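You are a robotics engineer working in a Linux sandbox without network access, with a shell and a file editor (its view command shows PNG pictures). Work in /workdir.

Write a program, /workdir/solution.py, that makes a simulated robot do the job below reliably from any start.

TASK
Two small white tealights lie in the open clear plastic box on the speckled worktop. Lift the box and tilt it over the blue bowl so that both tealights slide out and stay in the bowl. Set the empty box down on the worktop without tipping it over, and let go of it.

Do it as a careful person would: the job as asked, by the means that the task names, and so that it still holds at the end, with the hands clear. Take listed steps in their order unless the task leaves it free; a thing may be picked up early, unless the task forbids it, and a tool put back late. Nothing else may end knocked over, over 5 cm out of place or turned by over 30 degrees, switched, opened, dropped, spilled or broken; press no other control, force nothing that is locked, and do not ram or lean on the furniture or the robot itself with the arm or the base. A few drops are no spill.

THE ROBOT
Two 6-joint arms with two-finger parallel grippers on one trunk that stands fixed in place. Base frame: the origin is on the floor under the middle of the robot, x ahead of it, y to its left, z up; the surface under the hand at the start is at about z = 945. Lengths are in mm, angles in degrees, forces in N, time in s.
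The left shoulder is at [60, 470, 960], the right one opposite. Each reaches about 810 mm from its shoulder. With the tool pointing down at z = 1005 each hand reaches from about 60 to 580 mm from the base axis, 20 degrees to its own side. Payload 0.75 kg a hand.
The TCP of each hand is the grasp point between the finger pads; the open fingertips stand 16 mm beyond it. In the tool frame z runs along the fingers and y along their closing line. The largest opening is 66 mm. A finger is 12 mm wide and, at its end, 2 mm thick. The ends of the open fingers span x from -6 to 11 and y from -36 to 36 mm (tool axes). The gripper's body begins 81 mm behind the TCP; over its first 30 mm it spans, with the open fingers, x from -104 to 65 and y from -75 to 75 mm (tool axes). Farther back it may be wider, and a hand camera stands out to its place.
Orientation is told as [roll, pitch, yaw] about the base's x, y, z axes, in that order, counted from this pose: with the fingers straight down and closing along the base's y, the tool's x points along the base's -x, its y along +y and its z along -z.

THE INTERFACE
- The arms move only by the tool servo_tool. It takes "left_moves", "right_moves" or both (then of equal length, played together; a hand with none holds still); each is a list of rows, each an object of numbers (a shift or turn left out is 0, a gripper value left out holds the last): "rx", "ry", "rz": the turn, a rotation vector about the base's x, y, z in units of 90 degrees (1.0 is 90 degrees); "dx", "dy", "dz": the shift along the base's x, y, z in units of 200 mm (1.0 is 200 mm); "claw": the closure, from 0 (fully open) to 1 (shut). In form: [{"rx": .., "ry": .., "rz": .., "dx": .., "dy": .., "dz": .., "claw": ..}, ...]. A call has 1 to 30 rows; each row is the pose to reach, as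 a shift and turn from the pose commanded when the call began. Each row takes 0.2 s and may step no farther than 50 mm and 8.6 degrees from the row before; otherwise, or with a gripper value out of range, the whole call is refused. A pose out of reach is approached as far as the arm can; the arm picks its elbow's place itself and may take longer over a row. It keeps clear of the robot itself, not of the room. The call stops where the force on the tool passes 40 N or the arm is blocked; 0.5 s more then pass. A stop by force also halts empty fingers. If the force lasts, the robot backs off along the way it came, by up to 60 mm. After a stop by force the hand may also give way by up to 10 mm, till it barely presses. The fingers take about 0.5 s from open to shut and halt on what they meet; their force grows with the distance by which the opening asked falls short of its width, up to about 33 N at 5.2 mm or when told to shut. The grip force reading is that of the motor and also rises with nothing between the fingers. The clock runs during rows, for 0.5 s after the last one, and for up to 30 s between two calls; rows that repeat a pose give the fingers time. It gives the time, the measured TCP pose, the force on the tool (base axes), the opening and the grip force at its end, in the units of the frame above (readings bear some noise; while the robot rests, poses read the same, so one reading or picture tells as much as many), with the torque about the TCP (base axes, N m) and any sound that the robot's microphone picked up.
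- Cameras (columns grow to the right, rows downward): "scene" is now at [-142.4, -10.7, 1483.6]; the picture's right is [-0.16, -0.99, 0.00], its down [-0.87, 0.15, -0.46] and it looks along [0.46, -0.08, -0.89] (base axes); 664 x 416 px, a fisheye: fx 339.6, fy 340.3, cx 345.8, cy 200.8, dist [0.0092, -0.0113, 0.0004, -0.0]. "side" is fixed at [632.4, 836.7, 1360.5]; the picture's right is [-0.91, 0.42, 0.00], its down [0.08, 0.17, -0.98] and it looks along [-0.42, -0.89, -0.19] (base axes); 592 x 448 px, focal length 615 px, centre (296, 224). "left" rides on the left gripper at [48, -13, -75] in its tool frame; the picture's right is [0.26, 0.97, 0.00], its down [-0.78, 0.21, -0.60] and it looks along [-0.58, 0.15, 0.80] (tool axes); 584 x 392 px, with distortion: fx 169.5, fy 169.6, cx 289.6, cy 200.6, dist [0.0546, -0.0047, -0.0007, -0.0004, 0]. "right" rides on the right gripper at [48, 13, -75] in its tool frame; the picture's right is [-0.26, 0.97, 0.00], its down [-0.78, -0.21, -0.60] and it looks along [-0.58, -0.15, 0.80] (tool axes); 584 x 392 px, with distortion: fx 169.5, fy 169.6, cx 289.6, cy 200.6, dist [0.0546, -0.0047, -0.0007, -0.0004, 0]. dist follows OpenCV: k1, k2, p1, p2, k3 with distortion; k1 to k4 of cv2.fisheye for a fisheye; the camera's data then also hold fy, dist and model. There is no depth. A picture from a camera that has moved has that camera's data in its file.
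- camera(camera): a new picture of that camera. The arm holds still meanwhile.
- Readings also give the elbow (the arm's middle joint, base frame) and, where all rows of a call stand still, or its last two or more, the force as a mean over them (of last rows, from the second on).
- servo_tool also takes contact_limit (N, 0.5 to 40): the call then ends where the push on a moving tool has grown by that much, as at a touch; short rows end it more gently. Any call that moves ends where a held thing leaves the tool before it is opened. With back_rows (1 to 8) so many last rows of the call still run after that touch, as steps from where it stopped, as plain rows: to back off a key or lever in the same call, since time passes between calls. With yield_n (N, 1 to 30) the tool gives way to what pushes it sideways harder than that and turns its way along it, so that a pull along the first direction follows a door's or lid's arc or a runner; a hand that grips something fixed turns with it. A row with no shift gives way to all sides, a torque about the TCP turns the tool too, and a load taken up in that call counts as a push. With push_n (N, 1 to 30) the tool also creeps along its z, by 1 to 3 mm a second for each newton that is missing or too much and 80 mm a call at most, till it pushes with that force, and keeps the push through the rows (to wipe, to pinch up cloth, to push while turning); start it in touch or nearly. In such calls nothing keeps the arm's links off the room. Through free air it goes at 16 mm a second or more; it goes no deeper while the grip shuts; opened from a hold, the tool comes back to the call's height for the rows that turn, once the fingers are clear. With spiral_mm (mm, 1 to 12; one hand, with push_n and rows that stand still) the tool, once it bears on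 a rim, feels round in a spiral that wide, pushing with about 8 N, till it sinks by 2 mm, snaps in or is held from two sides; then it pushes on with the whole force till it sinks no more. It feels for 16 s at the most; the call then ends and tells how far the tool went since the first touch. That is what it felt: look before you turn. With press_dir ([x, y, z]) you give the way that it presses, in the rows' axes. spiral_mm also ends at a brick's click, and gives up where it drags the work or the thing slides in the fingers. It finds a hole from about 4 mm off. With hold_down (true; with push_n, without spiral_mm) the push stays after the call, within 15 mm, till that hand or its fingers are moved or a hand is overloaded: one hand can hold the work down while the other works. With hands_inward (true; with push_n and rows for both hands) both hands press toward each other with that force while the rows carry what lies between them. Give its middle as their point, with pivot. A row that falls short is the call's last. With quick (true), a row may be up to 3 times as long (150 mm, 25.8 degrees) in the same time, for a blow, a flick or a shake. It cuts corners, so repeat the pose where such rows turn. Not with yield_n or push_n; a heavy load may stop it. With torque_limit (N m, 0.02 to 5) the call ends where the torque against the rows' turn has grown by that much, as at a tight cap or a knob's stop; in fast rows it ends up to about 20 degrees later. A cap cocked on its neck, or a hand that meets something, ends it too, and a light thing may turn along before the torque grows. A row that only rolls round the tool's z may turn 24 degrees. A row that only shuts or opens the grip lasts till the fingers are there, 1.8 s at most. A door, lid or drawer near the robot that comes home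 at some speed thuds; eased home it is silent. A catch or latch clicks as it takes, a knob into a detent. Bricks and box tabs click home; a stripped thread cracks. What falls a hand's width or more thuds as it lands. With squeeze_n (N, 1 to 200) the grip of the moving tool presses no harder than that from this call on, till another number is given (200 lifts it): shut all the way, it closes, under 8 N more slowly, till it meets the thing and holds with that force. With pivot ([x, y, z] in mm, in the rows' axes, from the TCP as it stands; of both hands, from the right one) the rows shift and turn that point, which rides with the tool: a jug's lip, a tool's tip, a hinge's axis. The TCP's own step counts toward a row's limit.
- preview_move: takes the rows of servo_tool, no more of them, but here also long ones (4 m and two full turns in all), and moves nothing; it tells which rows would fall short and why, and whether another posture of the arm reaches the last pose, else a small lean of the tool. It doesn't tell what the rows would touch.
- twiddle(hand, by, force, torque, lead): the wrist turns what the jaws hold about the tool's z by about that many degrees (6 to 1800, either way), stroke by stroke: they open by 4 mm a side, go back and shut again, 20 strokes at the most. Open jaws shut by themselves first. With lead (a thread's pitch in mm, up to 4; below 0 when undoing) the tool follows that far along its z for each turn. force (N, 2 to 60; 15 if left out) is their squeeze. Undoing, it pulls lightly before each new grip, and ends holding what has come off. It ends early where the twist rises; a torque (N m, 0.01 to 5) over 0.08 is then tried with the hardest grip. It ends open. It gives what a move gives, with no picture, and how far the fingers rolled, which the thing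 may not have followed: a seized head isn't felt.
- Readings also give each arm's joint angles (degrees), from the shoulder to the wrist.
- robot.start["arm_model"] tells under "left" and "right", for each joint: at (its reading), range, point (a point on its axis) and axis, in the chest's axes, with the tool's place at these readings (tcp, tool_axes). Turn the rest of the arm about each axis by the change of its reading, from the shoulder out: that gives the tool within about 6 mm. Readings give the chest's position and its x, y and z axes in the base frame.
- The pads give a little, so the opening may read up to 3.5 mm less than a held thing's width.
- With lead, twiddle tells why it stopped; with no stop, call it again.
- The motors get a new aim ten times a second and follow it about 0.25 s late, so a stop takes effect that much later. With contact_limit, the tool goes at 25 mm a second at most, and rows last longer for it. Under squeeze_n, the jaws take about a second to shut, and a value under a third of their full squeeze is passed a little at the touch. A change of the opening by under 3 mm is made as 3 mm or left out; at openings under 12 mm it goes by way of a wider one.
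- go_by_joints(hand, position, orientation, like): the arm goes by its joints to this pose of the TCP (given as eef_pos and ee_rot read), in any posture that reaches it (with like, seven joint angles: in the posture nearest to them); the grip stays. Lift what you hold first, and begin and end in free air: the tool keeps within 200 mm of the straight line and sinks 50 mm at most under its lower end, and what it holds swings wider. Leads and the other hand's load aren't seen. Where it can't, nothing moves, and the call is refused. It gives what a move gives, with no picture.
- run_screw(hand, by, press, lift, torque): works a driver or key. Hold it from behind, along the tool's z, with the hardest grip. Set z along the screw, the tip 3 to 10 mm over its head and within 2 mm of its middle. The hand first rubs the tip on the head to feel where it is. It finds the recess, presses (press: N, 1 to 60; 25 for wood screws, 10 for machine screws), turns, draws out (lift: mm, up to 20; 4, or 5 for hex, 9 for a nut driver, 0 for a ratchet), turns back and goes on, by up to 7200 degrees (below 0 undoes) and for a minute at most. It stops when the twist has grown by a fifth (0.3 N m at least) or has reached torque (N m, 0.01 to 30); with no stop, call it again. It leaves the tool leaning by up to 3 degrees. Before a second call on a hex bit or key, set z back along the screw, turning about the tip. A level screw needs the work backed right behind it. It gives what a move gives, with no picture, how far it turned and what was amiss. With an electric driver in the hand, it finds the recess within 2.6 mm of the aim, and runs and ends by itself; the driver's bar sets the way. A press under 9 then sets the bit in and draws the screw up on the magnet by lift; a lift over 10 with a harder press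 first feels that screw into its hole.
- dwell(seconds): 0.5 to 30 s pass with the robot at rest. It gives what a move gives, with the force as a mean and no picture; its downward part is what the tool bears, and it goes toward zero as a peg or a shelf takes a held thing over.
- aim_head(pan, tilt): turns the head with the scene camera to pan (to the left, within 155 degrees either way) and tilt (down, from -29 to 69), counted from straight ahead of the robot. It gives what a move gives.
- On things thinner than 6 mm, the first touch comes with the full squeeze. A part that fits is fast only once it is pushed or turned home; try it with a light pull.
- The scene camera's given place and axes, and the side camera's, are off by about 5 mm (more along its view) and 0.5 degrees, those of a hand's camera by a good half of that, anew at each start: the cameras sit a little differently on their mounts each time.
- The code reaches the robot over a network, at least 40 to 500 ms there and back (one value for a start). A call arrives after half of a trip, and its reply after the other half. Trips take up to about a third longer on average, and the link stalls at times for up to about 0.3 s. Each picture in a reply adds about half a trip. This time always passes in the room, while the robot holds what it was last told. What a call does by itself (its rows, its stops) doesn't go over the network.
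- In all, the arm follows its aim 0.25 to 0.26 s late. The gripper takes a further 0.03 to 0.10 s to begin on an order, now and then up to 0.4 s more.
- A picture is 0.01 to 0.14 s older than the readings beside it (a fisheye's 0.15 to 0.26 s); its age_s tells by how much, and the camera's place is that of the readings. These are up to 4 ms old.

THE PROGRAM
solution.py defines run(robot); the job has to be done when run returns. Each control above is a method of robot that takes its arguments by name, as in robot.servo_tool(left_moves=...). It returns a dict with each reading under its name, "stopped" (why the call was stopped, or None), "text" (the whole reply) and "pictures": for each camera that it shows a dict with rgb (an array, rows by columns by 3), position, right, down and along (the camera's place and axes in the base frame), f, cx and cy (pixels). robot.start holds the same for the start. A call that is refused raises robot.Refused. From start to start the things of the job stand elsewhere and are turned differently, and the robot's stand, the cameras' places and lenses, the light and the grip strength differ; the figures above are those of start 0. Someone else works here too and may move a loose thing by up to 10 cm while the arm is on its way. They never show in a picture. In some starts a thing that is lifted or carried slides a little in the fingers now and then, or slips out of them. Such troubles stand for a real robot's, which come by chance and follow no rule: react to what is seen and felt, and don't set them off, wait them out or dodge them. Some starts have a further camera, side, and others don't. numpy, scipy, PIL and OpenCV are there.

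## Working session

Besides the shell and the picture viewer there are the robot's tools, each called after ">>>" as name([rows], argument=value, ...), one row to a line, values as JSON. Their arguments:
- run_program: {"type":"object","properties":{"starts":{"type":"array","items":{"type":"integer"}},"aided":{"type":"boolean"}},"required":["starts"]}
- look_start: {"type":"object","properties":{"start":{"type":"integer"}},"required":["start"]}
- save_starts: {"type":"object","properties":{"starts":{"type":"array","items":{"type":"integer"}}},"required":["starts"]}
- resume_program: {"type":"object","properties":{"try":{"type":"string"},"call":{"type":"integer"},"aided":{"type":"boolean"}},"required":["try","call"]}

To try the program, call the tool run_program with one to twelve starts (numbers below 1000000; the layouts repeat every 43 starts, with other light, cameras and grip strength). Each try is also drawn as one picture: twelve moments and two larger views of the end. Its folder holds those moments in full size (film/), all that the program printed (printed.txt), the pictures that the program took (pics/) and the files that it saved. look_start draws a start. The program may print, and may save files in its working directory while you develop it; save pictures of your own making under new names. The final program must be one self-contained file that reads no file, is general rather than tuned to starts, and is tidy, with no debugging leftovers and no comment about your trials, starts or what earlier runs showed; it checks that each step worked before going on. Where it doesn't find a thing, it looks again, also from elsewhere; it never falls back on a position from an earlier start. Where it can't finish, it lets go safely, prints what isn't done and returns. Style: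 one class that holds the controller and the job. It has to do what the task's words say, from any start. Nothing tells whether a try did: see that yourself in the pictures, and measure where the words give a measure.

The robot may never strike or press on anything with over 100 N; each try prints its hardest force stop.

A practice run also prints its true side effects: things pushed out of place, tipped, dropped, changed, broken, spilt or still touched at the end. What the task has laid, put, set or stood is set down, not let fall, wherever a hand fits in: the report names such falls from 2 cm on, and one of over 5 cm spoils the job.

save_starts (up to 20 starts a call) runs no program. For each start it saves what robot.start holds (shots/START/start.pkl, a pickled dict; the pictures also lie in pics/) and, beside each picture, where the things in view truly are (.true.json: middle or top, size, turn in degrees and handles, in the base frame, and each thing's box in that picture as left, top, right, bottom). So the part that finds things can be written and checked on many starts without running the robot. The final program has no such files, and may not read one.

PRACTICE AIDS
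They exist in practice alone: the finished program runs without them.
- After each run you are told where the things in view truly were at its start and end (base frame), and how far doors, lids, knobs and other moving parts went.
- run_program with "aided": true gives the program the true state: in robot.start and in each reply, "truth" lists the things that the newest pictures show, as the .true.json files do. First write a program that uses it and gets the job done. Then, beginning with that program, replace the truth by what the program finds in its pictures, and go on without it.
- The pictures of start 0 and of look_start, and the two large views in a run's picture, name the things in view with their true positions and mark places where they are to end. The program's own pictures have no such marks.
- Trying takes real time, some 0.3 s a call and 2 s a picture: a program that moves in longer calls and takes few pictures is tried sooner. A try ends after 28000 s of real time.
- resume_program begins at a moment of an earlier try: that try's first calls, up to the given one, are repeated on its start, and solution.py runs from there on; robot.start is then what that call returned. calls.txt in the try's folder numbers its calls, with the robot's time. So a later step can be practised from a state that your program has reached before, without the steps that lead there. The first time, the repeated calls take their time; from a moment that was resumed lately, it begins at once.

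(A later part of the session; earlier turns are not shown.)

```bash
cd /workdir && ls && wc -l job.py && sed -n 1,420p job.py
```

```text
__pycache__
an.py
an2.py
cal.pkl
crops.py
dev.py
ev.py
expl.py
fits.pkl
hand.pkl
job.py
kin.py
lib.py
mc.py
mont.py
pics
plan.py
plan2.py
runs
sh.py
shots
solution.py
start0
summ.py
t1.py
t10.py
t11.py
t12.py
t13.py
t14.py
t15.py
t16.py
t17.py
t18.py
t19.py
t2.py
t20.py
t21.py
t22.py
t23.py
t24.py
t25.py
t26.py
t27.py
t3.py
t4.py
t5.py
t6.py
t7.py
t8.py
t9.py
v
vis.py
vis2.py
944 job.py
"""Pour two tealights out of a clear box into a blue bowl, then set the box down.

The right hand pinches one wall of the box and pours over an opposite corner.
Where it can't reach the box, the left hand first turns the box towards it.
Poses are 4 x 4 matrices in the base frame; lengths are in mm, angles in degrees.
A box pose has its origin in the middle of the bottom and x along the long side.
"""
import itertools
from functools import lru_cache
from operator import itemgetter
from types import SimpleNamespace

import cv2
import numpy as np
from scipy.spatial import ConvexHull
from scipy.spatial.transform import Rotation

# ---------------------------------------------------------------- geometry

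X, Y, Z = np.eye(3)


def turn(axis, angle):
    """Rotation matrices about one axis."""
    angle = np.radians(angle)
    vectors = np.multiply.outer(angle, axis).reshape(-1, 3)
    return Rotation.from_rotvec(vectors).as_matrix().reshape(np.shape(angle) + (3, 3))


def pose(rotation, position):
    shape = np.broadcast_shapes(np.shape(rotation)[:-2], np.shape(position)[:-1])
    result = np.zeros(shape + (4, 4))
    result[..., :3, :3], result[..., :3, 3], result[..., 3, 3] = rotation, position, 1
    return result


def shift(vector):
    return pose(np.eye(3), vector)


def apply(poses, points):
    return points @ np.swapaxes(poses[..., :3, :3], -1, -2) + poses[..., None, :3, 3]


def nudge(start, changes, pivot):
    """The pose shifted by changes[:3] and turned about the pivot by changes[3:]."""
    rotation = Rotation.from_rotvec(np.radians(changes[..., 3:])).as_matrix()
    return pose(rotation, pivot - rotation @ pivot + changes[..., :3]) @ start


def difference(start, end):
    """Shift and rotation vector that lead from one pose to another."""
    rotation = Rotation.from_matrix(end[:3, :3] @ start[:3, :3].T)
    return end[:3, 3] - start[:3, 3], np.degrees(rotation.as_rotvec())


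def line(start, end, step=25, angle=6):
    """Poses on the straight way, without the first."""
    move, spin = difference(start, end)
    count = int(max(np.linalg.norm(move) / step, np.linalg.norm(spin) / angle)) + 1
    part = np.arange(1, count + 1)[:, None] / count
    rotation = Rotation.from_rotvec(np.radians(part * spin)).as_matrix()
    return pose(rotation @ start[:3, :3], start[:3, 3] + part * move)


def wrap(angle):
    return (angle + 180) % 360 - 180


def heading(vector):
    return np.degrees(np.arctan2(vector[..., 1], vector[..., 0]))


def unit(vector):
    return vector / (np.linalg.norm(vector, axis=-1, keepdims=True) + 1e-9)


def lattice(*axes):
    return np.array(list(itertools.product(*axes)), float)


@lru_cache(maxsize=None)
def loop(length, width, radius, height, count=48):
    """Evenly spaced points of a rounded rectangle (half sizes), with outward normals."""
    angles = np.linspace(0, 2 * np.pi, 401) + 1e-3
    normals = np.c_[np.cos(angles), np.sin(angles)]
    points = np.sign(normals) * [length - radius, width - radius] + radius * normals
    run = np.r_[0, np.cumsum(np.linalg.norm(np.diff(points, axis=0), axis=1))]
    at = (np.arange(count) + 0.5) * run[-1] / count
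    x, y, angle = (np.interp(at, run, v) for v in (*points.T, angles))
    return np.c_[x, y, 0 * x + height], np.c_[np.cos(angle), np.sin(angle), 0 * x]


def circle(radius, height, count=32):
    return loop(radius, radius, radius, height, count)


# ---------------------------------------------------------------- the things

WORKTOP = 945.0
BOX_RIM = (81, 45, 25, 59.5)
BOX_FLANGE = (81, 45, 25, 56.5)
BOX_MOUTH = (75.5, 39.5, 19.5, 60)
BOX_FOOT = (70.5, 34.5, 17.5, 2.4)
BOX_POINTS = np.vstack([loop(*BOX_RIM, 20)[0], loop(*BOX_FOOT, 16)[0]])
BOWL_RADIUS, BOWL_HEIGHT = 75.0, 68.0
TEALIGHT_RADIUS, TEALIGHT_TOP = 18.5, 21.5
# A tealight's outline, from lying flat to standing on edge.
TEALIGHT_OUTLINES = ((18.5, 18.5, 18.4), (20.5, 18.5, 16), (18.5, 17, 11), (18.5, 13, 7), (18.5, 9, 3))


def standing(places):
    """Upright poses on the worktop from rows of x, y and heading."""
    places = np.asarray(places, float)
    return pose(turn(Z, places[..., 2]), places * [1, 1, 0] + WORKTOP * Z)


# ---------------------------------------------------------------- the arms

SHOULDER = {"left": np.array([60.0, 470, 960]), "right": np.array([60.0, -470, 960])}
UPPER_ARM, FOREARM, WRIST_TO_TCP = 305.9, 300.0, 200.0
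ELBOW_OFFSET = np.degrees(np.arctan2(60, 300))
TOOL_DOWN = np.diag([-1.0, 1, -1])
HAND_CAMERA = {"left": np.array([48.0, -13, -75]), "right": np.array([48.0, 13, -75])}
# Friction: how far each joint's aim has to swing before the joint reverses.
JOINT_PLAY = np.array([0.3, 2.0, 0.9, 0.4, 0.45, 0.4])

HAND_PARTS = [
    lattice((-18, 22), (-75, -38, 0, 38, 75), (-97, -78)),
    lattice((42, 64), (-23, 23), (-92, -72)),
    lattice((-112, -75, -40), (-23, 23), (-136, -96)),
    lattice((-36, 36), (-36, 36), (-97, -140, -185, -235)),
]


def finger_parts(opening):
    sections = (((-4, 9), 2, 16), ((-14, 15), 13, -10), ((-26, 31), 25, -42), ((-20, 22), 28, -62))
    finger = np.vstack([lattice(x, (opening / 2, opening / 2 + y), (z,)) for x, y, z in sections])
    return [finger, finger * [1, -1, 1]]


def joints_for(tool, hand):
    """Joint angles for tool poses, and how many mm of reach are to spare."""
    axes = tool[..., :3, :3]
    wrist = tool[..., :3, 3] - WRIST_TO_TCP * axes[..., 2] - SHOULDER[hand]
    span = np.linalg.norm(wrist, axis=-1)
    cosine = (span**2 - UPPER_ARM**2 - FOREARM**2) / (2 * UPPER_ARM * FOREARM)
    bend = np.arccos(np.clip(cosine, -1, 1))
    lean = np.arccos(wrist[..., 2] / span)
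    lean -= np.arctan2(FOREARM * np.sin(bend), UPPER_ARM + FOREARM * np.cos(bend))
    waist, lean, bend = heading(wrist), np.degrees(lean), np.degrees(bend)
    forearm = turn(Z, waist) @ turn(Y, lean + bend - 90)
    m = np.swapaxes(forearm, -1, -2) @ (axes[..., ::-1] * [1, 1, -1])
    roll = np.degrees(np.arctan2(m[..., 1, 0], -m[..., 2, 0]))
    pitch = np.degrees(np.arccos(np.clip(m[..., 0, 0], -1, 1)))
    twist = np.degrees(np.arctan2(m[..., 0, 1], m[..., 0, 2]))
    joints = [waist, lean - ELBOW_OFFSET, bend + ELBOW_OFFSET, roll, pitch, twist]
    return np.stack(joints, -1), UPPER_ARM + FOREARM - span


def tool_for(joints, hand):
    waist, shoulder, elbow, roll, pitch, twist = np.moveaxis(joints, -1, 0)
    upper = turn(Z, waist) @ turn(Y, shoulder + ELBOW_OFFSET - 90)
    forearm = upper @ turn(Y, elbow - ELBOW_OFFSET)
    end = forearm @ turn(X, roll) @ turn(Y, pitch) @ turn(X, twist)
    tip = UPPER_ARM * upper[..., 0] + FOREARM * forearm[..., 0] + WRIST_TO_TCP * end[..., 0]
    return pose(end[..., ::-1] * [-1, 1, 1], SHOULDER[hand] + tip)


# ---------------------------------------------------------------- planning

HELD_OPENING, APPROACH_OPENING, FULL_OPENING = 4.0, 40.0, 66.0
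CARRY_HEIGHT = BOWL_HEIGHT + 30
NEAR_LOOK = 60.0
TILTS = np.array([0.0, 15, 30, 45, 60, 75, 90, 105, 118, 130])
HEADINGS = np.arange(-180, 180, 10.0)
DOWNHILLS = (25, 52, 128, 155, -25, -52, -128, -155)
SPILL_TILT = 85.0
NEAR_STRIP = 400.0
TURN_HEIGHT = 30.0
TURN_COST = 12.0
FORBIDDEN = 1000.0


@lru_cache(maxsize=None)
def wall_grips():
    """Pinches on the four walls, each with the far corners that it can pour over."""
    # Slope of the tool along the wall, offset from the wall's middle, cost of a tight fit.
    on_short = ((0, 0, 1), (10, 4, 1), (20, 7, 1.5), (28, 9, 4))
    on_long = ((0, 0, 0), (15, 0, 0), (30, 0, 0), (38, -2, 0.5), (45, -2, 3))
    grips = []
    for wall, way in itertools.product(range(4), (1, -1)):
        out = turn(Z, 90 * wall) @ X
        along = way * np.cross(Z, out)
        up = turn(np.cross(Z, out), 8) @ Z
        away = [d for d in DOWNHILLS if turn(Z, d) @ X @ out < 0]
        for slope, offset, cost in on_long if wall % 2 else on_short:
            sin, cos = np.sin(np.radians(slope)), np.cos(np.radians(slope))
            z, x = sin * along - cos * up, -sin * up - cos * along
            place = out * BOX_MOUTH[wall % 2] + along * offset + (BOX_RIM[3] - 11) * Z
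            hold = pose(np.stack([x, np.cross(z, x), z], 1), place)
            body = apply(hold, np.vstack(HAND_PARTS + finger_parts(HELD_OPENING)))
            clear = [d for d in away if distance(body, outflow(d)) > 28]
            grips.append(SimpleNamespace(hold=hold, cost=cost, downhills=clear))
    return grips


def distance(points, others):
    return np.linalg.norm(points[:, None] - others, axis=-1).min()


def outflow(downhill):
    """Where the middles of the tealights pass on their way out over a corner."""
    return lattice((15, 35, 55), (22, 40), (30, 55, 80)) * np.sign(turn(Z, downhill) @ X + Z)


def pour_poses(bowl, hold, downhill, tilt, towards):
    """Box poses with the box's direction downhill tilted down and in the heading towards."""
    rotation = turn(Z, towards) @ turn(Y, tilt) @ turn(Z, -downhill)
    slope = turn(Z, downhill) @ X
    pair = np.array([42, 26, BOX_RIM[3]]) * np.sign(slope + Z)
    spout = pair + slope * ((BOX_POINTS - pair) @ slope).max()
    middle = BOX_RIM[3] / 2 * Z
    share = np.interp(tilt, (30, 90), (0, 1))[..., None]
    anchor = (rotation @ (middle + share * (spout - middle))[..., None])[..., 0]
    # The tealights fly on a little, so the spout stays short of the bowl's middle.
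    position = np.array([*bowl, 0]) - 20 * share * (turn(Z, towards) @ X) - anchor
    clearance = np.interp(tilt, (0, 60, 90, 105, 120), (30, 28, 15, 7, 3))
    lowest = (rotation[..., 2, :] @ BOX_POINTS.T).min(-1)
    position[..., 2] = WORKTOP + BOWL_HEIGHT + clearance - lowest
    box = pose(rotation, position)
    return np.where((tilt < SPILL_TILT)[..., None, None], within_reach(box, hold, "right"), box)


def lack(value, wanted, scale):
    return (np.maximum(wanted - value, 0) / scale) ** 2


def bowl_gap(points, bowl):
    beside = np.linalg.norm(points[..., :2] - bowl, axis=-1) - BOWL_RADIUS
    above = points[..., 2] - WORKTOP - BOWL_HEIGHT
    return np.hypot(np.maximum(beside, 0), np.maximum(above, 0)).min(-1)


def layout(box, bowl):
    """The box and bowl with the free ground: between them and the robot's shoulders."""
    rim = circle(BOWL_RADIUS + 5, 0, 12)[0][:, :2] + bowl
    near = [SHOULDER["left"][:2], SHOULDER["right"][:2], (NEAR_STRIP, SHOULDER["left"][1])]
    hull = ConvexHull(np.vstack([rim, apply(box, BOX_POINTS)[:, :2], near]))
    return SimpleNamespace(box=box, bowl=np.asarray(bowl), free=hull.equations)


def trespass(points, scene):
    """Cost of reaching out beyond the free ground, where other things may stand."""
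    beyond = (points[..., :2] @ scene.free[:, :2].T + scene.free[:, 2]).max(-1)
    return lack(-np.minimum(beyond, points[..., 0] - NEAR_STRIP).max(-1), 0, 16)


def strain(tool, hand, scene, opening=HELD_OPENING):
    """Cost of tool poses for nearness to things and to the arm's limits; their joints."""
    joints, spare = joints_for(tool, hand)
    body = apply(tool, np.vstack(HAND_PARTS))
    whole = np.concatenate([body, apply(tool, np.vstack(finger_parts(opening)))], -2)
    gap, height = bowl_gap(whole, scene.bowl), body[..., 2].min(-1) - WORKTOP
    pitch, rolls = joints[..., 4], np.abs(joints[..., [3, 5]]).max(-1)
    cost = lack(gap, 30, 8) + lack(height, 45, 10) + 2 * trespass(whole, scene) + lack(spare, 30, 8)
    cost += lack(pitch, 22, 5) + lack(-pitch, -108, 4) + lack(-rolls, -150, 7)
    barred = (gap < 12) | (height < 22) | (spare < 10) | (pitch > 119) | (rolls > 172)
    return cost + FORBIDDEN * barred, joints


def travel(joints, others):
    change = np.abs(joints - others)
    return (change**2).sum(-1) / 60**2 + FORBIDDEN * (change.max(-1) > 60)


def within_reach(box, hold, hand, spare=32):
    """Box poses drawn towards the shoulder as far as the arm's reach demands."""
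    tool = box @ hold
    wrist = tool[..., :3, 3] - WRIST_TO_TCP * tool[..., :3, 2] - SHOULDER[hand]
    level = wrist * [1, 1, 0]
    reach = np.sqrt(np.maximum((UPPER_ARM + FOREARM - spare) ** 2 - wrist[..., 2] ** 2, 0))
    excess = np.maximum(np.linalg.norm(level, axis=-1) - reach, 0)
    return shift(-excess[..., None] * unit(level)) @ box


def lifted(box, hold, hand, height):
    return within_reach(shift(height * Z) @ box, hold, hand)


def rise(box, hold, hand, height):
    return np.array([lifted(box, hold, hand, part * height) for part in (1 / 3, 2 / 3, 1)])


def near_look(tool, hand):
    """The tool pose just before a grip, with the fingertips still above the rim."""
    return within_reach(tool @ shift(-NEAR_LOOK * Z), np.eye(4), hand)


def carry(start, end, count=7):
    """Level box poses from start to each end."""
    part = np.linspace(0, 1, count).reshape((-1,) + (1,) * (end.ndim - 2))
    swing = wrap(heading(end[..., 0]) - heading(start[:, 0]))
    position = start[:3, 3] + part[..., None] * (end[..., :3, 3] - start[:3, 3])
    return pose(turn(Z, heading(start[:, 0]) + part * swing), position)


def grip_cost(scene, box, hold, hand, height):
    """Cost of taking the box from that pose and lifting it, or of the reverse."""
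    tool = box @ hold
    cost = strain(np.array([tool, near_look(tool, hand)]), hand, scene, APPROACH_OPENING)[0]
    way = rise(box, hold, hand, height)
    brush = lack(bowl_gap(apply(way, BOX_POINTS), scene.bowl), 18, 5)
    return 2 * cost[0] + 0.5 * cost[1] + (0.4 * strain(way @ hold, hand, scene)[0] + brush).sum(0)


def ranked_grips(scene, hand, height):
    costs = grip_cost(scene, scene.box, np.array([grip.hold for grip in wall_grips()]), hand, height)
    return sorted(((cost + grip.cost, hand, grip) for cost, grip in zip(costs, wall_grips())), key=itemgetter(0))


def plan_tilt(scene, hold, downhill):
    """The cheapest heading at each tilt, found by dynamic programming."""
    boxes = pour_poses(scene.bowl, hold, downhill, TILTS[:, None], HEADINGS[None])
    cost, joints = strain(boxes @ hold, "right", scene)
    cost += trespass(apply(boxes, BOX_POINTS), scene)
    cost += lack(-np.linalg.norm(boxes[..., :2, 3] - scene.bowl, axis=-1), -70, 40)
    way = carry(lifted(scene.box, hold, "right", CARRY_HEIGHT), boxes[0])
    way_cost, way_joints = strain(way @ hold, "right", scene)
    way_cost += trespass(apply(way, BOX_POINTS), scene)
    total = 0.5 * way_cost.sum(0) + travel(way_joints[1:], way_joints[:-1]).sum(0)
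    swing = np.abs(wrap(HEADINGS[:, None] - HEADINGS))
    parents = []
    for i in range(1, len(TILTS)):
        steps = total + travel(joints[i][:, None], joints[i - 1]) + FORBIDDEN * (swing > 30)
        steps += 0.3 * (swing / (30 if TILTS[i] <= 90 else 15)) ** 2
        parents.append(steps.argmin(1))
        total = steps.min(1) + 0.5 * cost[i]
    chosen = [total.argmin()]
    for parent in reversed(parents):
        chosen.insert(0, parent[chosen[0]])
    return total.min(), np.degrees(np.unwrap(np.radians(HEADINGS[chosen])))


def plan_pour(scene, limit=FORBIDDEN):
    """The right hand's best grip and corner for the pour, if any is cheaper than limit."""
    best = None
    for cost, hand, grip in ranked_grips(scene, "right", CARRY_HEIGHT):
        for downhill in grip.downhills if cost < limit else ():
            total = cost + plan_tilt(scene, grip.hold, downhill)[0]
            if total < limit:
                limit = total
                best = SimpleNamespace(cost=total, hand=hand, hold=grip.hold, downhill=downhill)
    return best


def shift_cost(scene, stand, hold, hand):
    """Cost of moving the box, just off the worktop, to a new stand."""
    way = carry(*(lifted(box, hold, hand, TURN_HEIGHT) for box in (scene.box, stand)))
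    points = apply(way, BOX_POINTS)
    cost, joints = strain(way @ hold, hand, scene)
    cost += lack(bowl_gap(points, scene.bowl), 25, 5) + trespass(points, scene)
    cost = 0.3 * cost.sum() + travel(joints[1:], joints[:-1]).sum()
    cost += np.linalg.norm(difference(scene.box, stand)[0]) / 12
    return cost + grip_cost(scene, stand, hold, hand, TURN_HEIGHT)


def plan_turn(scene, limit):
    """A hand, grip and new stand for the box that make the whole job cheaper than limit."""
    takes = [take for hand in SHOULDER for take in ranked_grips(scene, hand, TURN_HEIGHT)[:4]]
    place = np.array([*scene.box[:2, 3], heading(scene.box[:, 0])])
    options = []
    for stand in standing(place + lattice((0, -20, -40), (0, -20), range(-60, 61, 10))):
        bound = ranked_grips(layout(stand, scene.bowl), "right", CARRY_HEIGHT)[0][0]
        costs = [(TURN_COST + cost + shift_cost(scene, stand, grip.hold, hand), hand, grip.hold)
                 for cost, hand, grip in takes if TURN_COST + cost + bound < limit]
        if costs:
            cost, hand, hold = min(costs, key=itemgetter(0))
            options.append((cost + bound, SimpleNamespace(cost=cost, hand=hand, hold=hold, stand=stand)))
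    best = None
    for bound, option in sorted(options, key=itemgetter(0))[:25]:
        pour = bound < limit and plan_pour(layout(option.stand, scene.bowl), limit - option.cost)
        if pour:
            best, limit = option, option.cost + pour.cost
    return best


def plan_stand(scene, hold, hand):
    """Where to set the box down: a little inward of its old place, and clear of the bowl."""
    changes = lattice(range(-20, 81, 20), range(-45, 46, 10), (0, -15, 15, -30, 30))
    stands = standing(changes + [*scene.box[:2, 3], heading(scene.box[:, 0])])
    cost = grip_cost(scene, stands, hold, hand, CARRY_HEIGHT) + trespass(apply(stands, BOX_POINTS), scene)
    return stands[(cost + np.abs(changes - (0, -15, 0)).sum(1) / 5).argmin()]


def towards_reach(tool, hand, pivot, wanted):
    """The tool pose, leant towards the shoulder about the pivot until enough reach is to spare."""
    axis = unit(np.cross(pivot - SHOULDER[hand], Z))
    options = nudge(tool, np.outer(np.arange(0, 46, 1.5), np.r_[0, 0, 0, axis]), pivot)
    return options[np.minimum(joints_for(options, hand)[1], wanted).argmax()]


def look_at(target, axes, hand, distance=230):
    """A tool pose with about these axes whose camera sees the target beyond the fingers."""
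    position = target - axes @ (distance * unit(np.array([-0.25, 0, 1])) + HAND_CAMERA[hand])
    return towards_reach(pose(axes, position), hand, target, 30)


# ---------------------------------------------------------------- seeing

BLURS = (2.4, 1.4, 0.85)


def make_view(picture, covers=()):
    """A picture with its camera and edge maps; covers are convex bodies that hide things."""
    left, _, right = np.linalg.svd([picture[key] for key in ("right", "down", "along")])
    view = SimpleNamespace(
        position=np.asarray(picture["position"], float),
        axes=left @ right,
        focal=np.array([picture["f"], picture.get("fy", picture["f"])]),
```

```bash
cd /workdir && sed -n 420,1000p job.py
```

```text
        focal=np.array([picture["f"], picture.get("fy", picture["f"])]),
        centre=np.array([picture["cx"], picture["cy"]]),
        dist=picture.get("dist", np.zeros(5)),
        fisheye=picture.get("model") == "fisheye",
        rgb=picture["rgb"].astype(np.float32),
        edges={},
    )
    view.open = np.ones(view.rgb.shape[:2], np.float32)
    view.open[:4] = 0
    for body in covers:
        corners = np.clip(project(view, body), -2000, 2000).astype(np.int32)
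        cv2.fillConvexPoly(view.open, cv2.convexHull(corners), 0)
    for blur in BLURS:
        logs = np.log(cv2.GaussianBlur(view.rgb, (0, 0), blur) + 8)
        view.cool = logs[..., 2] - logs[..., 0]
        maps = []
        for channel, floor in ((view.cool, 0.012), (logs[..., 2], 0.03)):
            slope = np.dstack([cv2.Sobel(channel, -1, 1, 0), cv2.Sobel(channel, -1, 0, 1)]) * blur / 8
            maps.append(slope / np.sqrt((slope**2).sum(-1, keepdims=True) + floor**2))
        view.edges[blur] = np.dstack(maps) * view.open[..., None]
    return view


def project(view, points):
    local = (points - view.position) @ view.axes.T
    k = view.dist
    if view.fisheye:
        radius = np.hypot(local[..., :1], local[..., 1:2]) + 1e-9
        angle = np.arctan2(radius, local[..., 2:])
        flat = local[..., :2] / radius * angle * np.polyval([*k[::-1], 1], angle**2)
    else:
        flat = local[..., :2] / np.maximum(local[..., 2:], 1e-3)
        square = np.minimum((flat**2).sum(-1, keepdims=True), 7)
        flat = flat * np.polyval([k[4], k[1], k[0], 1], square)
    return flat * view.focal + view.centre


def sample(image, pixels):
    rows = pixels.reshape(-1, pixels.shape[-2], 2).astype(np.float32)
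    return cv2.remap(image, rows, None, cv2.INTER_LINEAR).reshape(pixels.shape[:-1] + image.shape[2:])


def steps(view, blur, poses, curve):
    """Along a curve: how clearly its inside is bluer, is brighter, and differs at all."""
    points = apply(poses, curve[0])
    normals = curve[1] @ np.swapaxes(poses[..., :3, :3], -1, -2)
    pixels = project(view, points)
    side = (np.cross(np.gradient(points, axis=-2), normals) * (view.position - points)).sum(-1)
    inward = unit(np.gradient(pixels, axis=-2))[..., ::-1] * [-1, 1] * np.sign(side)[..., None]
    slopes = sample(view.edges[blur], pixels).reshape(side.shape + (2, 2))
    size = np.hypot(slopes[..., 0], slopes[..., 1]) + 1e-6
    step = (slopes @ inward[..., None])[..., 0] ** 3 / size**2
    return step[..., 0], step[..., 1], np.abs(step[..., 1]) - 0.42 * size[..., 1]


def facing(view, poses, curve, taper=0.17):
    """How squarely a tapering wall shows its outside at a curve, and from how far above."""
    eye = (view.position - poses[..., None, :3, 3]) @ poses[..., :3, :3]
    sight = unit(eye - curve[0])
    return (sight * curve[1]).sum(-1) - taper * sight[..., 2], sight[..., 2]


def box_match(view, blur, boxes, count=64):
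    """How well the picture's edges follow the outline of the box in each pose."""
    rim, foot = loop(*BOX_RIM, count), loop(*BOX_FOOT, count)
    mouth = loop(*BOX_MOUTH, count)

    def outline(curve):
        cool, bright, edge = steps(view, blur, boxes, curve)
        return cool + 0.5 * bright + 0.5 * edge

    def hidden_side(curve):
        square, above = facing(view, boxes, curve)
        return 0.5 + 0.5 * np.tanh(square * np.sign(above) / 0.08)

    near = hidden_side(rim)
    total = (1 - near) * outline(rim) + hidden_side(foot) * outline(foot)
    total += near * 0.3 * (outline(loop(*BOX_FLANGE, count)) - outline(mouth))
    total = total.sum(-1)
    change = np.diff(np.sign(facing(view, boxes, foot, 0.1)[0]), axis=-1, append=np.nan)[..., :-1]
    part = np.linspace(0.1, 0.8, max(3, count // 8))[:, None]
    for index in (change.argmax(-1) + 1, change.argmin(-1)):
        low, high = foot[0][index, None], mouth[0][index, None]
        total += outline((low + part * (high - low), foot[1][index, None] + 0 * part)).sum(-1)
    return total / count


def disc_match(view, blur, poses):
    """How well edges follow the top of a tealight that stands at each pose."""
    cool, _, edge = steps(view, blur, poses, circle(TEALIGHT_RADIUS, TEALIGHT_TOP))
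    return (edge + 0.3 * np.abs(cool)).mean(-1)


def search(score, spread, prior, samples=(900, 400, 250)):
    """The best change, from coarse to fine; the rows of spread are its likely directions."""
    random = np.random.default_rng(0)
    size = len(spread)
    best = np.zeros(size)
    for blur, count, width in zip(BLURS, samples, (1.2, 0.45, 0.2)):
        mean, covariance = best, width**2 * np.eye(size)
        for _ in range(5):
            trials = np.vstack([best, random.multivariate_normal(mean, covariance, count)])
            values = score(blur, trials @ spread) - prior * (trials**2).sum(-1)
            elite = trials[np.argsort(-values)[: count // 12]]
            best, mean, covariance = elite[0], elite.mean(0), 0.3 * covariance + 0.7 * np.cov(elite.T)
    return best @ spread, values.max()


def find_box(view, bowl, around=(500, -40), reach=(220, 300)):
    """The pose of the upright box on the worktop beside the bowl, and how well it matches."""
    x, y = (np.arange(middle - half, middle + half + 1, 10) for middle, half in zip(around, reach))
    places = lattice(x, y, range(0, 180, 12))
    places = places[bowl_gap(apply(standing(places), BOX_POINTS), bowl) > 0]
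    rough = np.concatenate([box_match(view, BLURS[0], standing(part), 24)
                            for part in np.array_split(places, 24)])
    found = []
    for _ in range(8):
        place = places[rough.argmax()]
        apart = np.abs(places - place)
        rough[(apart[:, :2].max(1) < 15) & (np.minimum(apart[:, 2], 180 - apart[:, 2]) < 20)] = -1
        change, value = search(lambda blur, c: box_match(view, blur, standing(place + c)),
                               np.diag([5.0, 5, 6]), 0, (60, 60, 60))
        found.append((standing(place + change), value))
    return max(found, key=lambda pair: pair[1])


def find_bowl(view):
    """The middle of the bowl, from the blue band under its near rim, and how well it matches."""
    blue = np.clip((view.cool - np.median(view.cool) - 0.3) / 0.4, 0, 1)
    rim = circle(BOWL_RADIUS - 1, BOWL_HEIGHT, 48)

    def match(blur, places):
        bowls = shift(np.c_[places, np.full(len(places), WORKTOP)])
        near = np.clip(4 * facing(view, bowls, rim, 0.3)[0], 0, 1)
        wall, inside = (sample(blue, project(view, apply(bowls, rim[0] * scale)))
                        for scale in ((0.97, 0.97, 0.83), (0.85, 0.85, 1)))
        cool, _, edge = steps(view, blur, bowls, rim)
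        return (near * (wall - inside) * (1 - cool) + 0.3 * (1 - near) * (edge + cool)).mean(-1)

    places = lattice(range(280, 760, 6), range(-460, 260, 6))
    place = places[match(BLURS[0], places).argmax()]
    change, value = search(lambda blur, c: match(blur, place + c), np.diag([4.0, 4]), 0, (60, 60, 60))
    return place + change, value


def fit_standing_box(view, box, tcp, guess, spread):
    """The shift, and turn about the TCP, by which a hand's camera sees the box off its place."""
    spots = shift(np.array([[30.0, 0, 0], [-30, 0, 0]]))

    def score(blur, change):
        boxes = nudge(box, guess + change, tcp)
        return box_match(view, blur, boxes) + 0.4 * disc_match(view, blur, boxes[:, None] @ spots).sum(-1)

    change, value = search(score, np.diag(spread), 0.004)
    return guess + change, value


def fit_held_box(view, box, tool):
    """The shift, and turn about the TCP, by which the head sees the held box off its place."""
    sight = unit(box[:3, 3] - view.position)
    spread = np.zeros((6, 6))
    spread[:3, :3] = 8 * np.eye(3) - 6 * np.outer(sight, sight)  # One picture tells little about depth.
    spread[3:, 3:] = (tool[:3, :3] * [2.5, 5, 2.5]).T  # The box pivots most easily between the pads.
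    return search(lambda blur, c: box_match(view, blur, nudge(box, c, tool[:3, 3])), spread, 0.025)


def fit_rim(view, bowl):
    """Where the foot of the bowl is as a hand's camera sees its rim from above."""
    foot = np.array([*bowl, WORKTOP])

    def score(blur, change):
        outer, _, edge = steps(view, blur, shift(foot + change), circle(BOWL_RADIUS, BOWL_HEIGHT, 96))
        inner, _, _ = steps(view, blur, shift(foot + change), circle(BOWL_RADIUS - 3, BOWL_HEIGHT, 96))
        return (edge + 0.5 * (outer - inner)).mean(-1)

    return foot + search(score, np.diag([18.0, 18, 8]), 0.002)[0]


def tealight_in_box(view, box):
    """The best match of a tealight anywhere on the bottom of the held box."""
    spots = box @ shift(lattice(range(-56, 57, 2), range(-20, 21, 2), (0,)))
    spots = spots[np.argsort(-disc_match(view, BLURS[1], spots))[:6]]
    return max(search(lambda blur, c: disc_match(view, min(blur, BLURS[1]), nudge(spot, c, spot[:3, 3])),
                      np.diag([2.0, 2, 2, 3, 3, 3]), 0.003, (100, 100, 60))[1] for spot in spots)


def tealights_in_bowl(view, foot):
    """The matches of the two clearest tealights, each a bright outline, in the bowl."""
    places = lattice(range(-48, 49, 2), range(-48, 49, 2), (26,), range(0, 180, 18))
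    places = places[np.hypot(places[:, 0], places[:, 1]) < 48]
    to_camera = Rotation.align_vectors([view.position - foot], [Z])[0].as_matrix()
    poses = pose(to_camera @ turn(Z, places[:, 3]), foot + places[:, :3])
    brighter = (steps(view, BLURS[1], poses, loop(*outline, 0, 32))[1] for outline in TEALIGHT_OUTLINES)
    scores = np.max([np.maximum(step, 0.5 * step).mean(-1) for step in brighter], 0)
    apart = np.linalg.norm(places[:, :2] - places[scores.argmax(), :2], axis=1) > 21
    return np.array([scores.max(), scores[apart].max()])


# ---------------------------------------------------------------- the job

HEAD_VIEWS = ((-8, 42), (-18, 36), (4, 48))
BOWL_SEEN, BOX_SEEN, BOX_SURELY_SEEN, BOX_GLIMPSED = 0.5, 1.35, 1.55, 0.85
TEALIGHT_LEFT, TEALIGHT_POURED = 0.45, 0.55
WATCH_TILT = 48.0


def biased(tool, error):
    """How a true tool pose reads on an arm whose readings have this error."""
    return nudge(tool, error, tool[:3, 3])


class TealightPour:
    def __init__(self, robot):
        self.robot = robot
        self.readings = robot.start
        self.home = {hand: self.joints(hand) for hand in SHOULDER}
        self.slack = {hand: np.full(6, 0.5) for hand in SHOULDER}
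        self.scene = None
        self.held = None
        self.turns = 0
        self.emptied = False
        self.set_down = True

    # ------------------------------------------------------------ moving

    def tool(self, hand):
        rotation = Rotation.from_euler("xyz", self.readings[hand + "_ee_rot"], degrees=True)
        return pose(rotation.as_matrix() @ TOOL_DOWN, self.readings[hand + "_eef_pos"])

    def joints(self, hand):
        return joints_for(self.tool(hand), hand)[0]

    def servo(self, hand, rows):
        self.readings = self.robot.servo_tool(**{hand + "_moves": rows})
        if self.readings["stopped"]:
            self.slack[hand][:] = 0.5
            raise RuntimeError(f"the {hand} arm was stopped: {self.readings['stopped']}")

    def drive(self, hand, path):
        """Runs through joint angles, taking up each joint's play where it reverses."""
        path = np.vstack([self.joints(hand), path])
        slacks = [self.slack[hand]]
        for change in np.diff(path, axis=0):
            slacks.append(np.clip(slacks[-1] - change / 0.3, 0, 1))
        self.slack[hand] = slacks[-1]
        aims = tool_for(path - JOINT_PLAY * slacks, hand)
        aims = np.concatenate([aims[:1], *(line(a, b, 45, 8) for a, b in zip(aims, aims[1:]))])
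        for first in range(0, len(aims) - 1, 30):
            changes = (difference(aims[first], aim) for aim in aims[first + 1:first + 31])
            rows = (np.r_[move / 200, spin / 90].tolist() for move, spin in changes)
            self.servo(hand, [dict(zip(("dx", "dy", "dz", "rx", "ry", "rz"), row)) for row in rows])

    def follow(self, hand, tools, step=20, corrections=0):
        """Goes straight from pose to pose, then corrects what is left of the way."""
        tools = within_reach(np.array([self.tool(hand), *tools]), np.eye(4), hand, 3)
        path = np.concatenate([line(a, b, step, 6) for a, b in zip(tools, tools[1:])])
        self.drive(hand, joints_for(path, hand)[0])
        move, spin = difference(self.tool(hand), tools[-1])
        if corrections and (np.linalg.norm(move) > 3 or np.linalg.norm(spin) > 1.5):
            self.follow(hand, tools[-1:], step, corrections - 1)

    def swing(self, hand, *targets):
        """Goes through free air by the joints."""
        targets = [self.joints(hand), *targets]
        self.drive(hand, np.vstack([np.linspace(a, b, int(np.abs(b - a).max() / 5) + 2)[1:]
                                    for a, b in zip(targets, targets[1:])]))

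    def folded(self, hand, waist):
        return np.r_[waist, self.home[hand][1:]]

    def reach_out(self, hand, tool):
        """Turns the folded arm towards a pose first, so that it passes nothing at its side."""
        joints = joints_for(tool, hand)[0]
        self.swing(hand, self.folded(hand, joints[0]), joints)

    def park(self, hand):
        self.swing(hand, self.folded(hand, self.joints(hand)[0]), self.home[hand])

    def set_fingers(self, hand, opening):
        self.servo(hand, [{"claw": 1 - opening / FULL_OPENING}] * 3)

    def pinches_wall(self, hand):
        return 1 < self.readings[hand + "_opening"] < 9

    # ------------------------------------------------------------ looking

    def head_view(self):
        covers = []
        for hand in SHOULDER:
            tool = self.tool(hand)
            ends = np.array([tool[:3, 3] - WRIST_TO_TCP * tool[:3, 2], self.readings[hand + "_elbow"]])
            covers.append((ends[:, None] + lattice(*[(-30, 30)] * 3)).reshape(-1, 3))
            covers += [apply(tool, part) for part in HAND_PARTS + finger_parts(self.readings[hand + "_opening"])]
        return make_view(self.robot.camera(camera="scene")["pictures"]["scene"], covers)

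    def hand_view(self, hand):
        fingers = [apply(self.tool(hand), part) for part in finger_parts(self.readings[hand + "_opening"])]
        return make_view(self.robot.camera(camera=hand)["pictures"][hand], fingers)

    def view_from_above(self, place, distance):
        axes = turn(Z, heading(place - SHOULDER["right"][:2])) @ turn(Y, -10) @ TOOL_DOWN
        self.reach_out("right", look_at(np.array([*place, WORKTOP + 30]), axes, "right", distance))
        view = self.hand_view("right")
        self.park("right")
        return view

    def survey(self):
        """Finds the bowl and the upright box: with the head, else also from above with a hand."""
        for (pan, tilt), aside in zip(HEAD_VIEWS, ((60, 170), (20, 230), (100, 120))):
            self.robot.aim_head(pan=pan, tilt=tilt)
            self.readings = self.robot.dwell(seconds=0.5)
            view = self.head_view()
            bowl, score = find_bowl(view)
            if score < BOWL_SEEN:
                continue
            box, score = find_box(view, bowl)
            if score < BOX_SEEN or FORCE_ABOVE:
                view = self.view_from_above(bowl + aside, 330)
                offset = (fit_rim(view, bowl)[:2] - bowl).clip(-30, 30)
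                box2, score2 = find_box(view, bowl + offset)
                if score < BOX_SEEN:
                    box, score = shift([*-offset, 0]) @ box2, score2
            if score > BOX_SEEN:
                return layout(box, bowl)
        raise LookupError("the bowl and the upright box can't both be seen")

    def check_bowl(self, view):
        bowl, score = find_bowl(view)
        if score > BOWL_SEEN and np.linalg.norm(bowl - self.scene.bowl) > 15:
            self.scene = layout(self.scene.box, bowl)
            raise RuntimeError("the bowl is not where it was")

    def check_box(self, view):
        box, score = find_box(view, self.scene.bowl, self.scene.box[:2, 3], (110, 110))
        move, spin = difference(self.scene.box, box)
        if score > BOX_SURELY_SEEN and (np.linalg.norm(move) > 12 or abs(wrap(2 * spin[2])) > 16):
            raise RuntimeError("the box is not where it was")

    def measure_error(self, hand, guess, spread, wanted):
        """The error of the arm's readings, from where its camera sees the standing box."""
        pivot = self.tool(hand)[:3, 3] - guess[:3]
        error, score = fit_standing_box(self.hand_view(hand), self.scene.box, pivot, guess, spread)
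        if score < wanted or np.abs((error - guess) / spread).max() > 3.5:
            raise RuntimeError("the hand's camera doesn't see the box in its place")
        return error

    def watch_box(self, view):
        """Corrects where the held box is believed to be, as the arm sags and the box slides."""
        held = self.held
        box, tool = self.held_box(), shift(-held.offset) @ self.tool(held.hand)
        change, score = fit_held_box(view, box, tool)
        if score > BOX_GLIMPSED:
            held.offset = held.offset - change[:3]
            held.hold = np.linalg.inv(nudge(box, change * [0, 0, 0, 1, 1, 1], tool[:3, 3])) @ tool

    # ------------------------------------------------------------ handling the box

    def take(self, hand, hold, height):
        """Pinches a wall of the box, guided by the hand's camera, and lifts the box."""
        box = self.scene.box
        self.reach_out(hand, look_at(box[:3, 3] + 30 * Z, (box @ hold)[:3, :3], hand))
        view = self.head_view()
        self.check_bowl(view)
        self.check_box(view)
        error = self.measure_error(hand, np.zeros(6), (11, 10, 7, 3, 3, 3), BOX_SEEN - 0.15)
        self.follow(hand, [near_look(biased(box @ hold, error), hand)], corrections=1)
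        error = self.measure_error(hand, error, (4, 4, 4, 2, 2, 2), BOX_GLIMPSED)
        tool = biased(box @ hold, error)
        tool = towards_reach(tool, hand, tool[:3, 3], 8)
        self.set_fingers(hand, APPROACH_OPENING)
        self.follow(hand, [tool @ shift(-35 * Z), tool], 12, corrections=3)
        self.set_fingers(hand, 0)
        if not self.pinches_wall(hand):
            raise RuntimeError("the fingers have missed the wall of the box")
        hold = np.linalg.inv(shift(error[:3]) @ box) @ self.tool(hand)
        self.held = SimpleNamespace(hand=hand, height=height, hold=hold, offset=error[:3],
                                    on_worktop=(hold, error[:3]), tilted=None)
        self.set_down = False
        self.move_box(rise(box, hold, hand, height), 12, corrections=1)

    def held_box(self):
        return shift(-self.held.offset) @ self.tool(self.held.hand) @ np.linalg.inv(self.held.hold)

    def move_box(self, boxes, step=20, corrections=0):
        held = self.held
        self.follow(held.hand, shift(held.offset) @ boxes @ held.hold, step, corrections)
        if not self.pinches_wall(held.hand):
            raise RuntimeError("the box has slipped out of the fingers")

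    def tilt_to(self, tilt, step, corrections=0):
        now = np.degrees(np.arccos(min(self.held_box()[2, 2], 1)))
        tilts = np.linspace(now, tilt, int(abs(tilt - now) / step) + 2)
        self.move_box(self.held.tilted(tilts), corrections=corrections)

    def pour(self, downhill):
        held, bowl = self.held, self.scene.bowl
        self.check_bowl(self.head_view())
        headings = plan_tilt(self.scene, held.hold, downhill)[1]

        def tilted(tilts):
            return pour_poses(bowl, held.hold, downhill, tilts, np.interp(tilts, TILTS, headings))

        self.move_box(carry(self.held_box(), tilted(np.zeros(1))[0]))
        held.tilted = tilted
        for tilt in (WATCH_TILT / 2, WATCH_TILT):
            self.tilt_to(tilt, 3)
            view = self.head_view()
            self.check_bowl(view)
            self.watch_box(view)
            self.hand_view("right")
        for _ in range(3):
            self.tilt_to(90, 3, corrections=1)
            self.hand_view("right")
            self.tilt_to(TILTS[-1], 2)
            self.readings = self.robot.dwell(seconds=1)
            self.tilt_to(WATCH_TILT, 5)
            box = self.tool("right") @ np.linalg.inv(held.hold)
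            if tealight_in_box(self.hand_view("right"), box) < TEALIGHT_LEFT:
                break
        self.emptied = True

    def put(self, stand=None):
        """Levels the held box, sets it down where the worktop was met before, and lets go."""
        held = self.held
        if held.tilted:
            self.tilt_to(0, 5)
            held.tilted = None
        held.hold, held.offset = held.on_worktop
        if stand is None:
            stand = plan_stand(self.scene, held.hold, held.hand)
        way = rise(stand, held.hold, held.hand, held.height)[::-1]
        self.move_box(carry(self.held_box(), way[0])[1:], corrections=1)
        self.move_box(np.array([*way[1:], shift(-3 * Z) @ stand]), 10, corrections=1)
        self.set_down = True
        self.withdraw(held.hand)

    def withdraw(self, hand):
        self.held = None
        self.set_fingers(hand, APPROACH_OPENING)
        tool = self.tool(hand)
        clear = near_look(tool, hand)
        self.follow(hand, [tool @ shift(-35 * Z), clear, lifted(clear, np.eye(4), hand, 60)])
        self.set_fingers(hand, FULL_OPENING)
        self.park(hand)

    def recover(self):
        """Sets down what is still held and brings both arms home."""
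        for _ in range(4):
            try:
                if self.held and self.pinches_wall(self.held.hand):
                    self.put()
                for hand in SHOULDER:
                    if np.abs(self.joints(hand) - self.home[hand]).max() > 5:
                        self.withdraw(hand)
                return
            except (RuntimeError, self.robot.Refused) as trouble:
                print(f"While backing off, {trouble}.")

    # ------------------------------------------------------------ the steps

    def empty_box(self):
        """Pours the box out, or first turns it where that makes the pour easier."""
        pour = plan_pour(self.scene)
        cost = pour.cost if pour else FORBIDDEN
        aside = cost > (2 * TURN_COST if not self.turns else 60) and plan_turn(self.scene, cost)
        if aside:
            self.take(aside.hand, aside.hold, TURN_HEIGHT)
            self.put(aside.stand)
            self.turns += 1
        elif pour:
            self.take(pour.hand, pour.hold, CARRY_HEIGHT)
            self.pour(pour.downhill)
            self.put()
        else:
            raise LookupError("no hand can take the box as it stands")

    def set_box_down_again(self):
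        cost, hand, grip = min((ranked_grips(self.scene, hand, TURN_HEIGHT)[0] for hand in SHOULDER),
                               key=itemgetter(0))
        if cost > FORBIDDEN:
            raise LookupError("no hand can take the box as it stands")
        self.take(hand, grip.hold, TURN_HEIGHT)
        self.put()

    def count_poured(self):
        count = 0
        for aside in ((0, 0), (-25, 20), (20, -20)):
            view = self.view_from_above(self.scene.bowl + aside, 240)
            scores = tealights_in_bowl(view, fit_rim(view, self.scene.bowl))
            count = max(count, (scores > TEALIGHT_POURED).sum())
            if count == 2:
                break
        return count

    def work(self):
        for _ in range(10):
            try:
                self.scene = self.survey()
                if not self.emptied:
                    self.empty_box()
                elif not self.set_down:
                    self.set_box_down_again()
                else:
                    return self.count_poured()
            except (RuntimeError, self.robot.Refused) as trouble:
                print(f"Starting over: {trouble}.")
                self.recover()
        raise LookupError("too many tries have gone wrong")

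    def run(self):
        try:
            count = self.work()
        except LookupError as reason:
            self.recover()
            missing = "the box isn't known to stand upright" if self.emptied else "the tealights aren't poured"
            print(f"Not done: {missing}, as {reason}.")
        else:
            print("Done." if count == 2 else f"Not done: {count} of 2 tealights are seen in the bowl.")


FORCE_ABOVE = False


def run(robot):
    TealightPour(robot).run()
```

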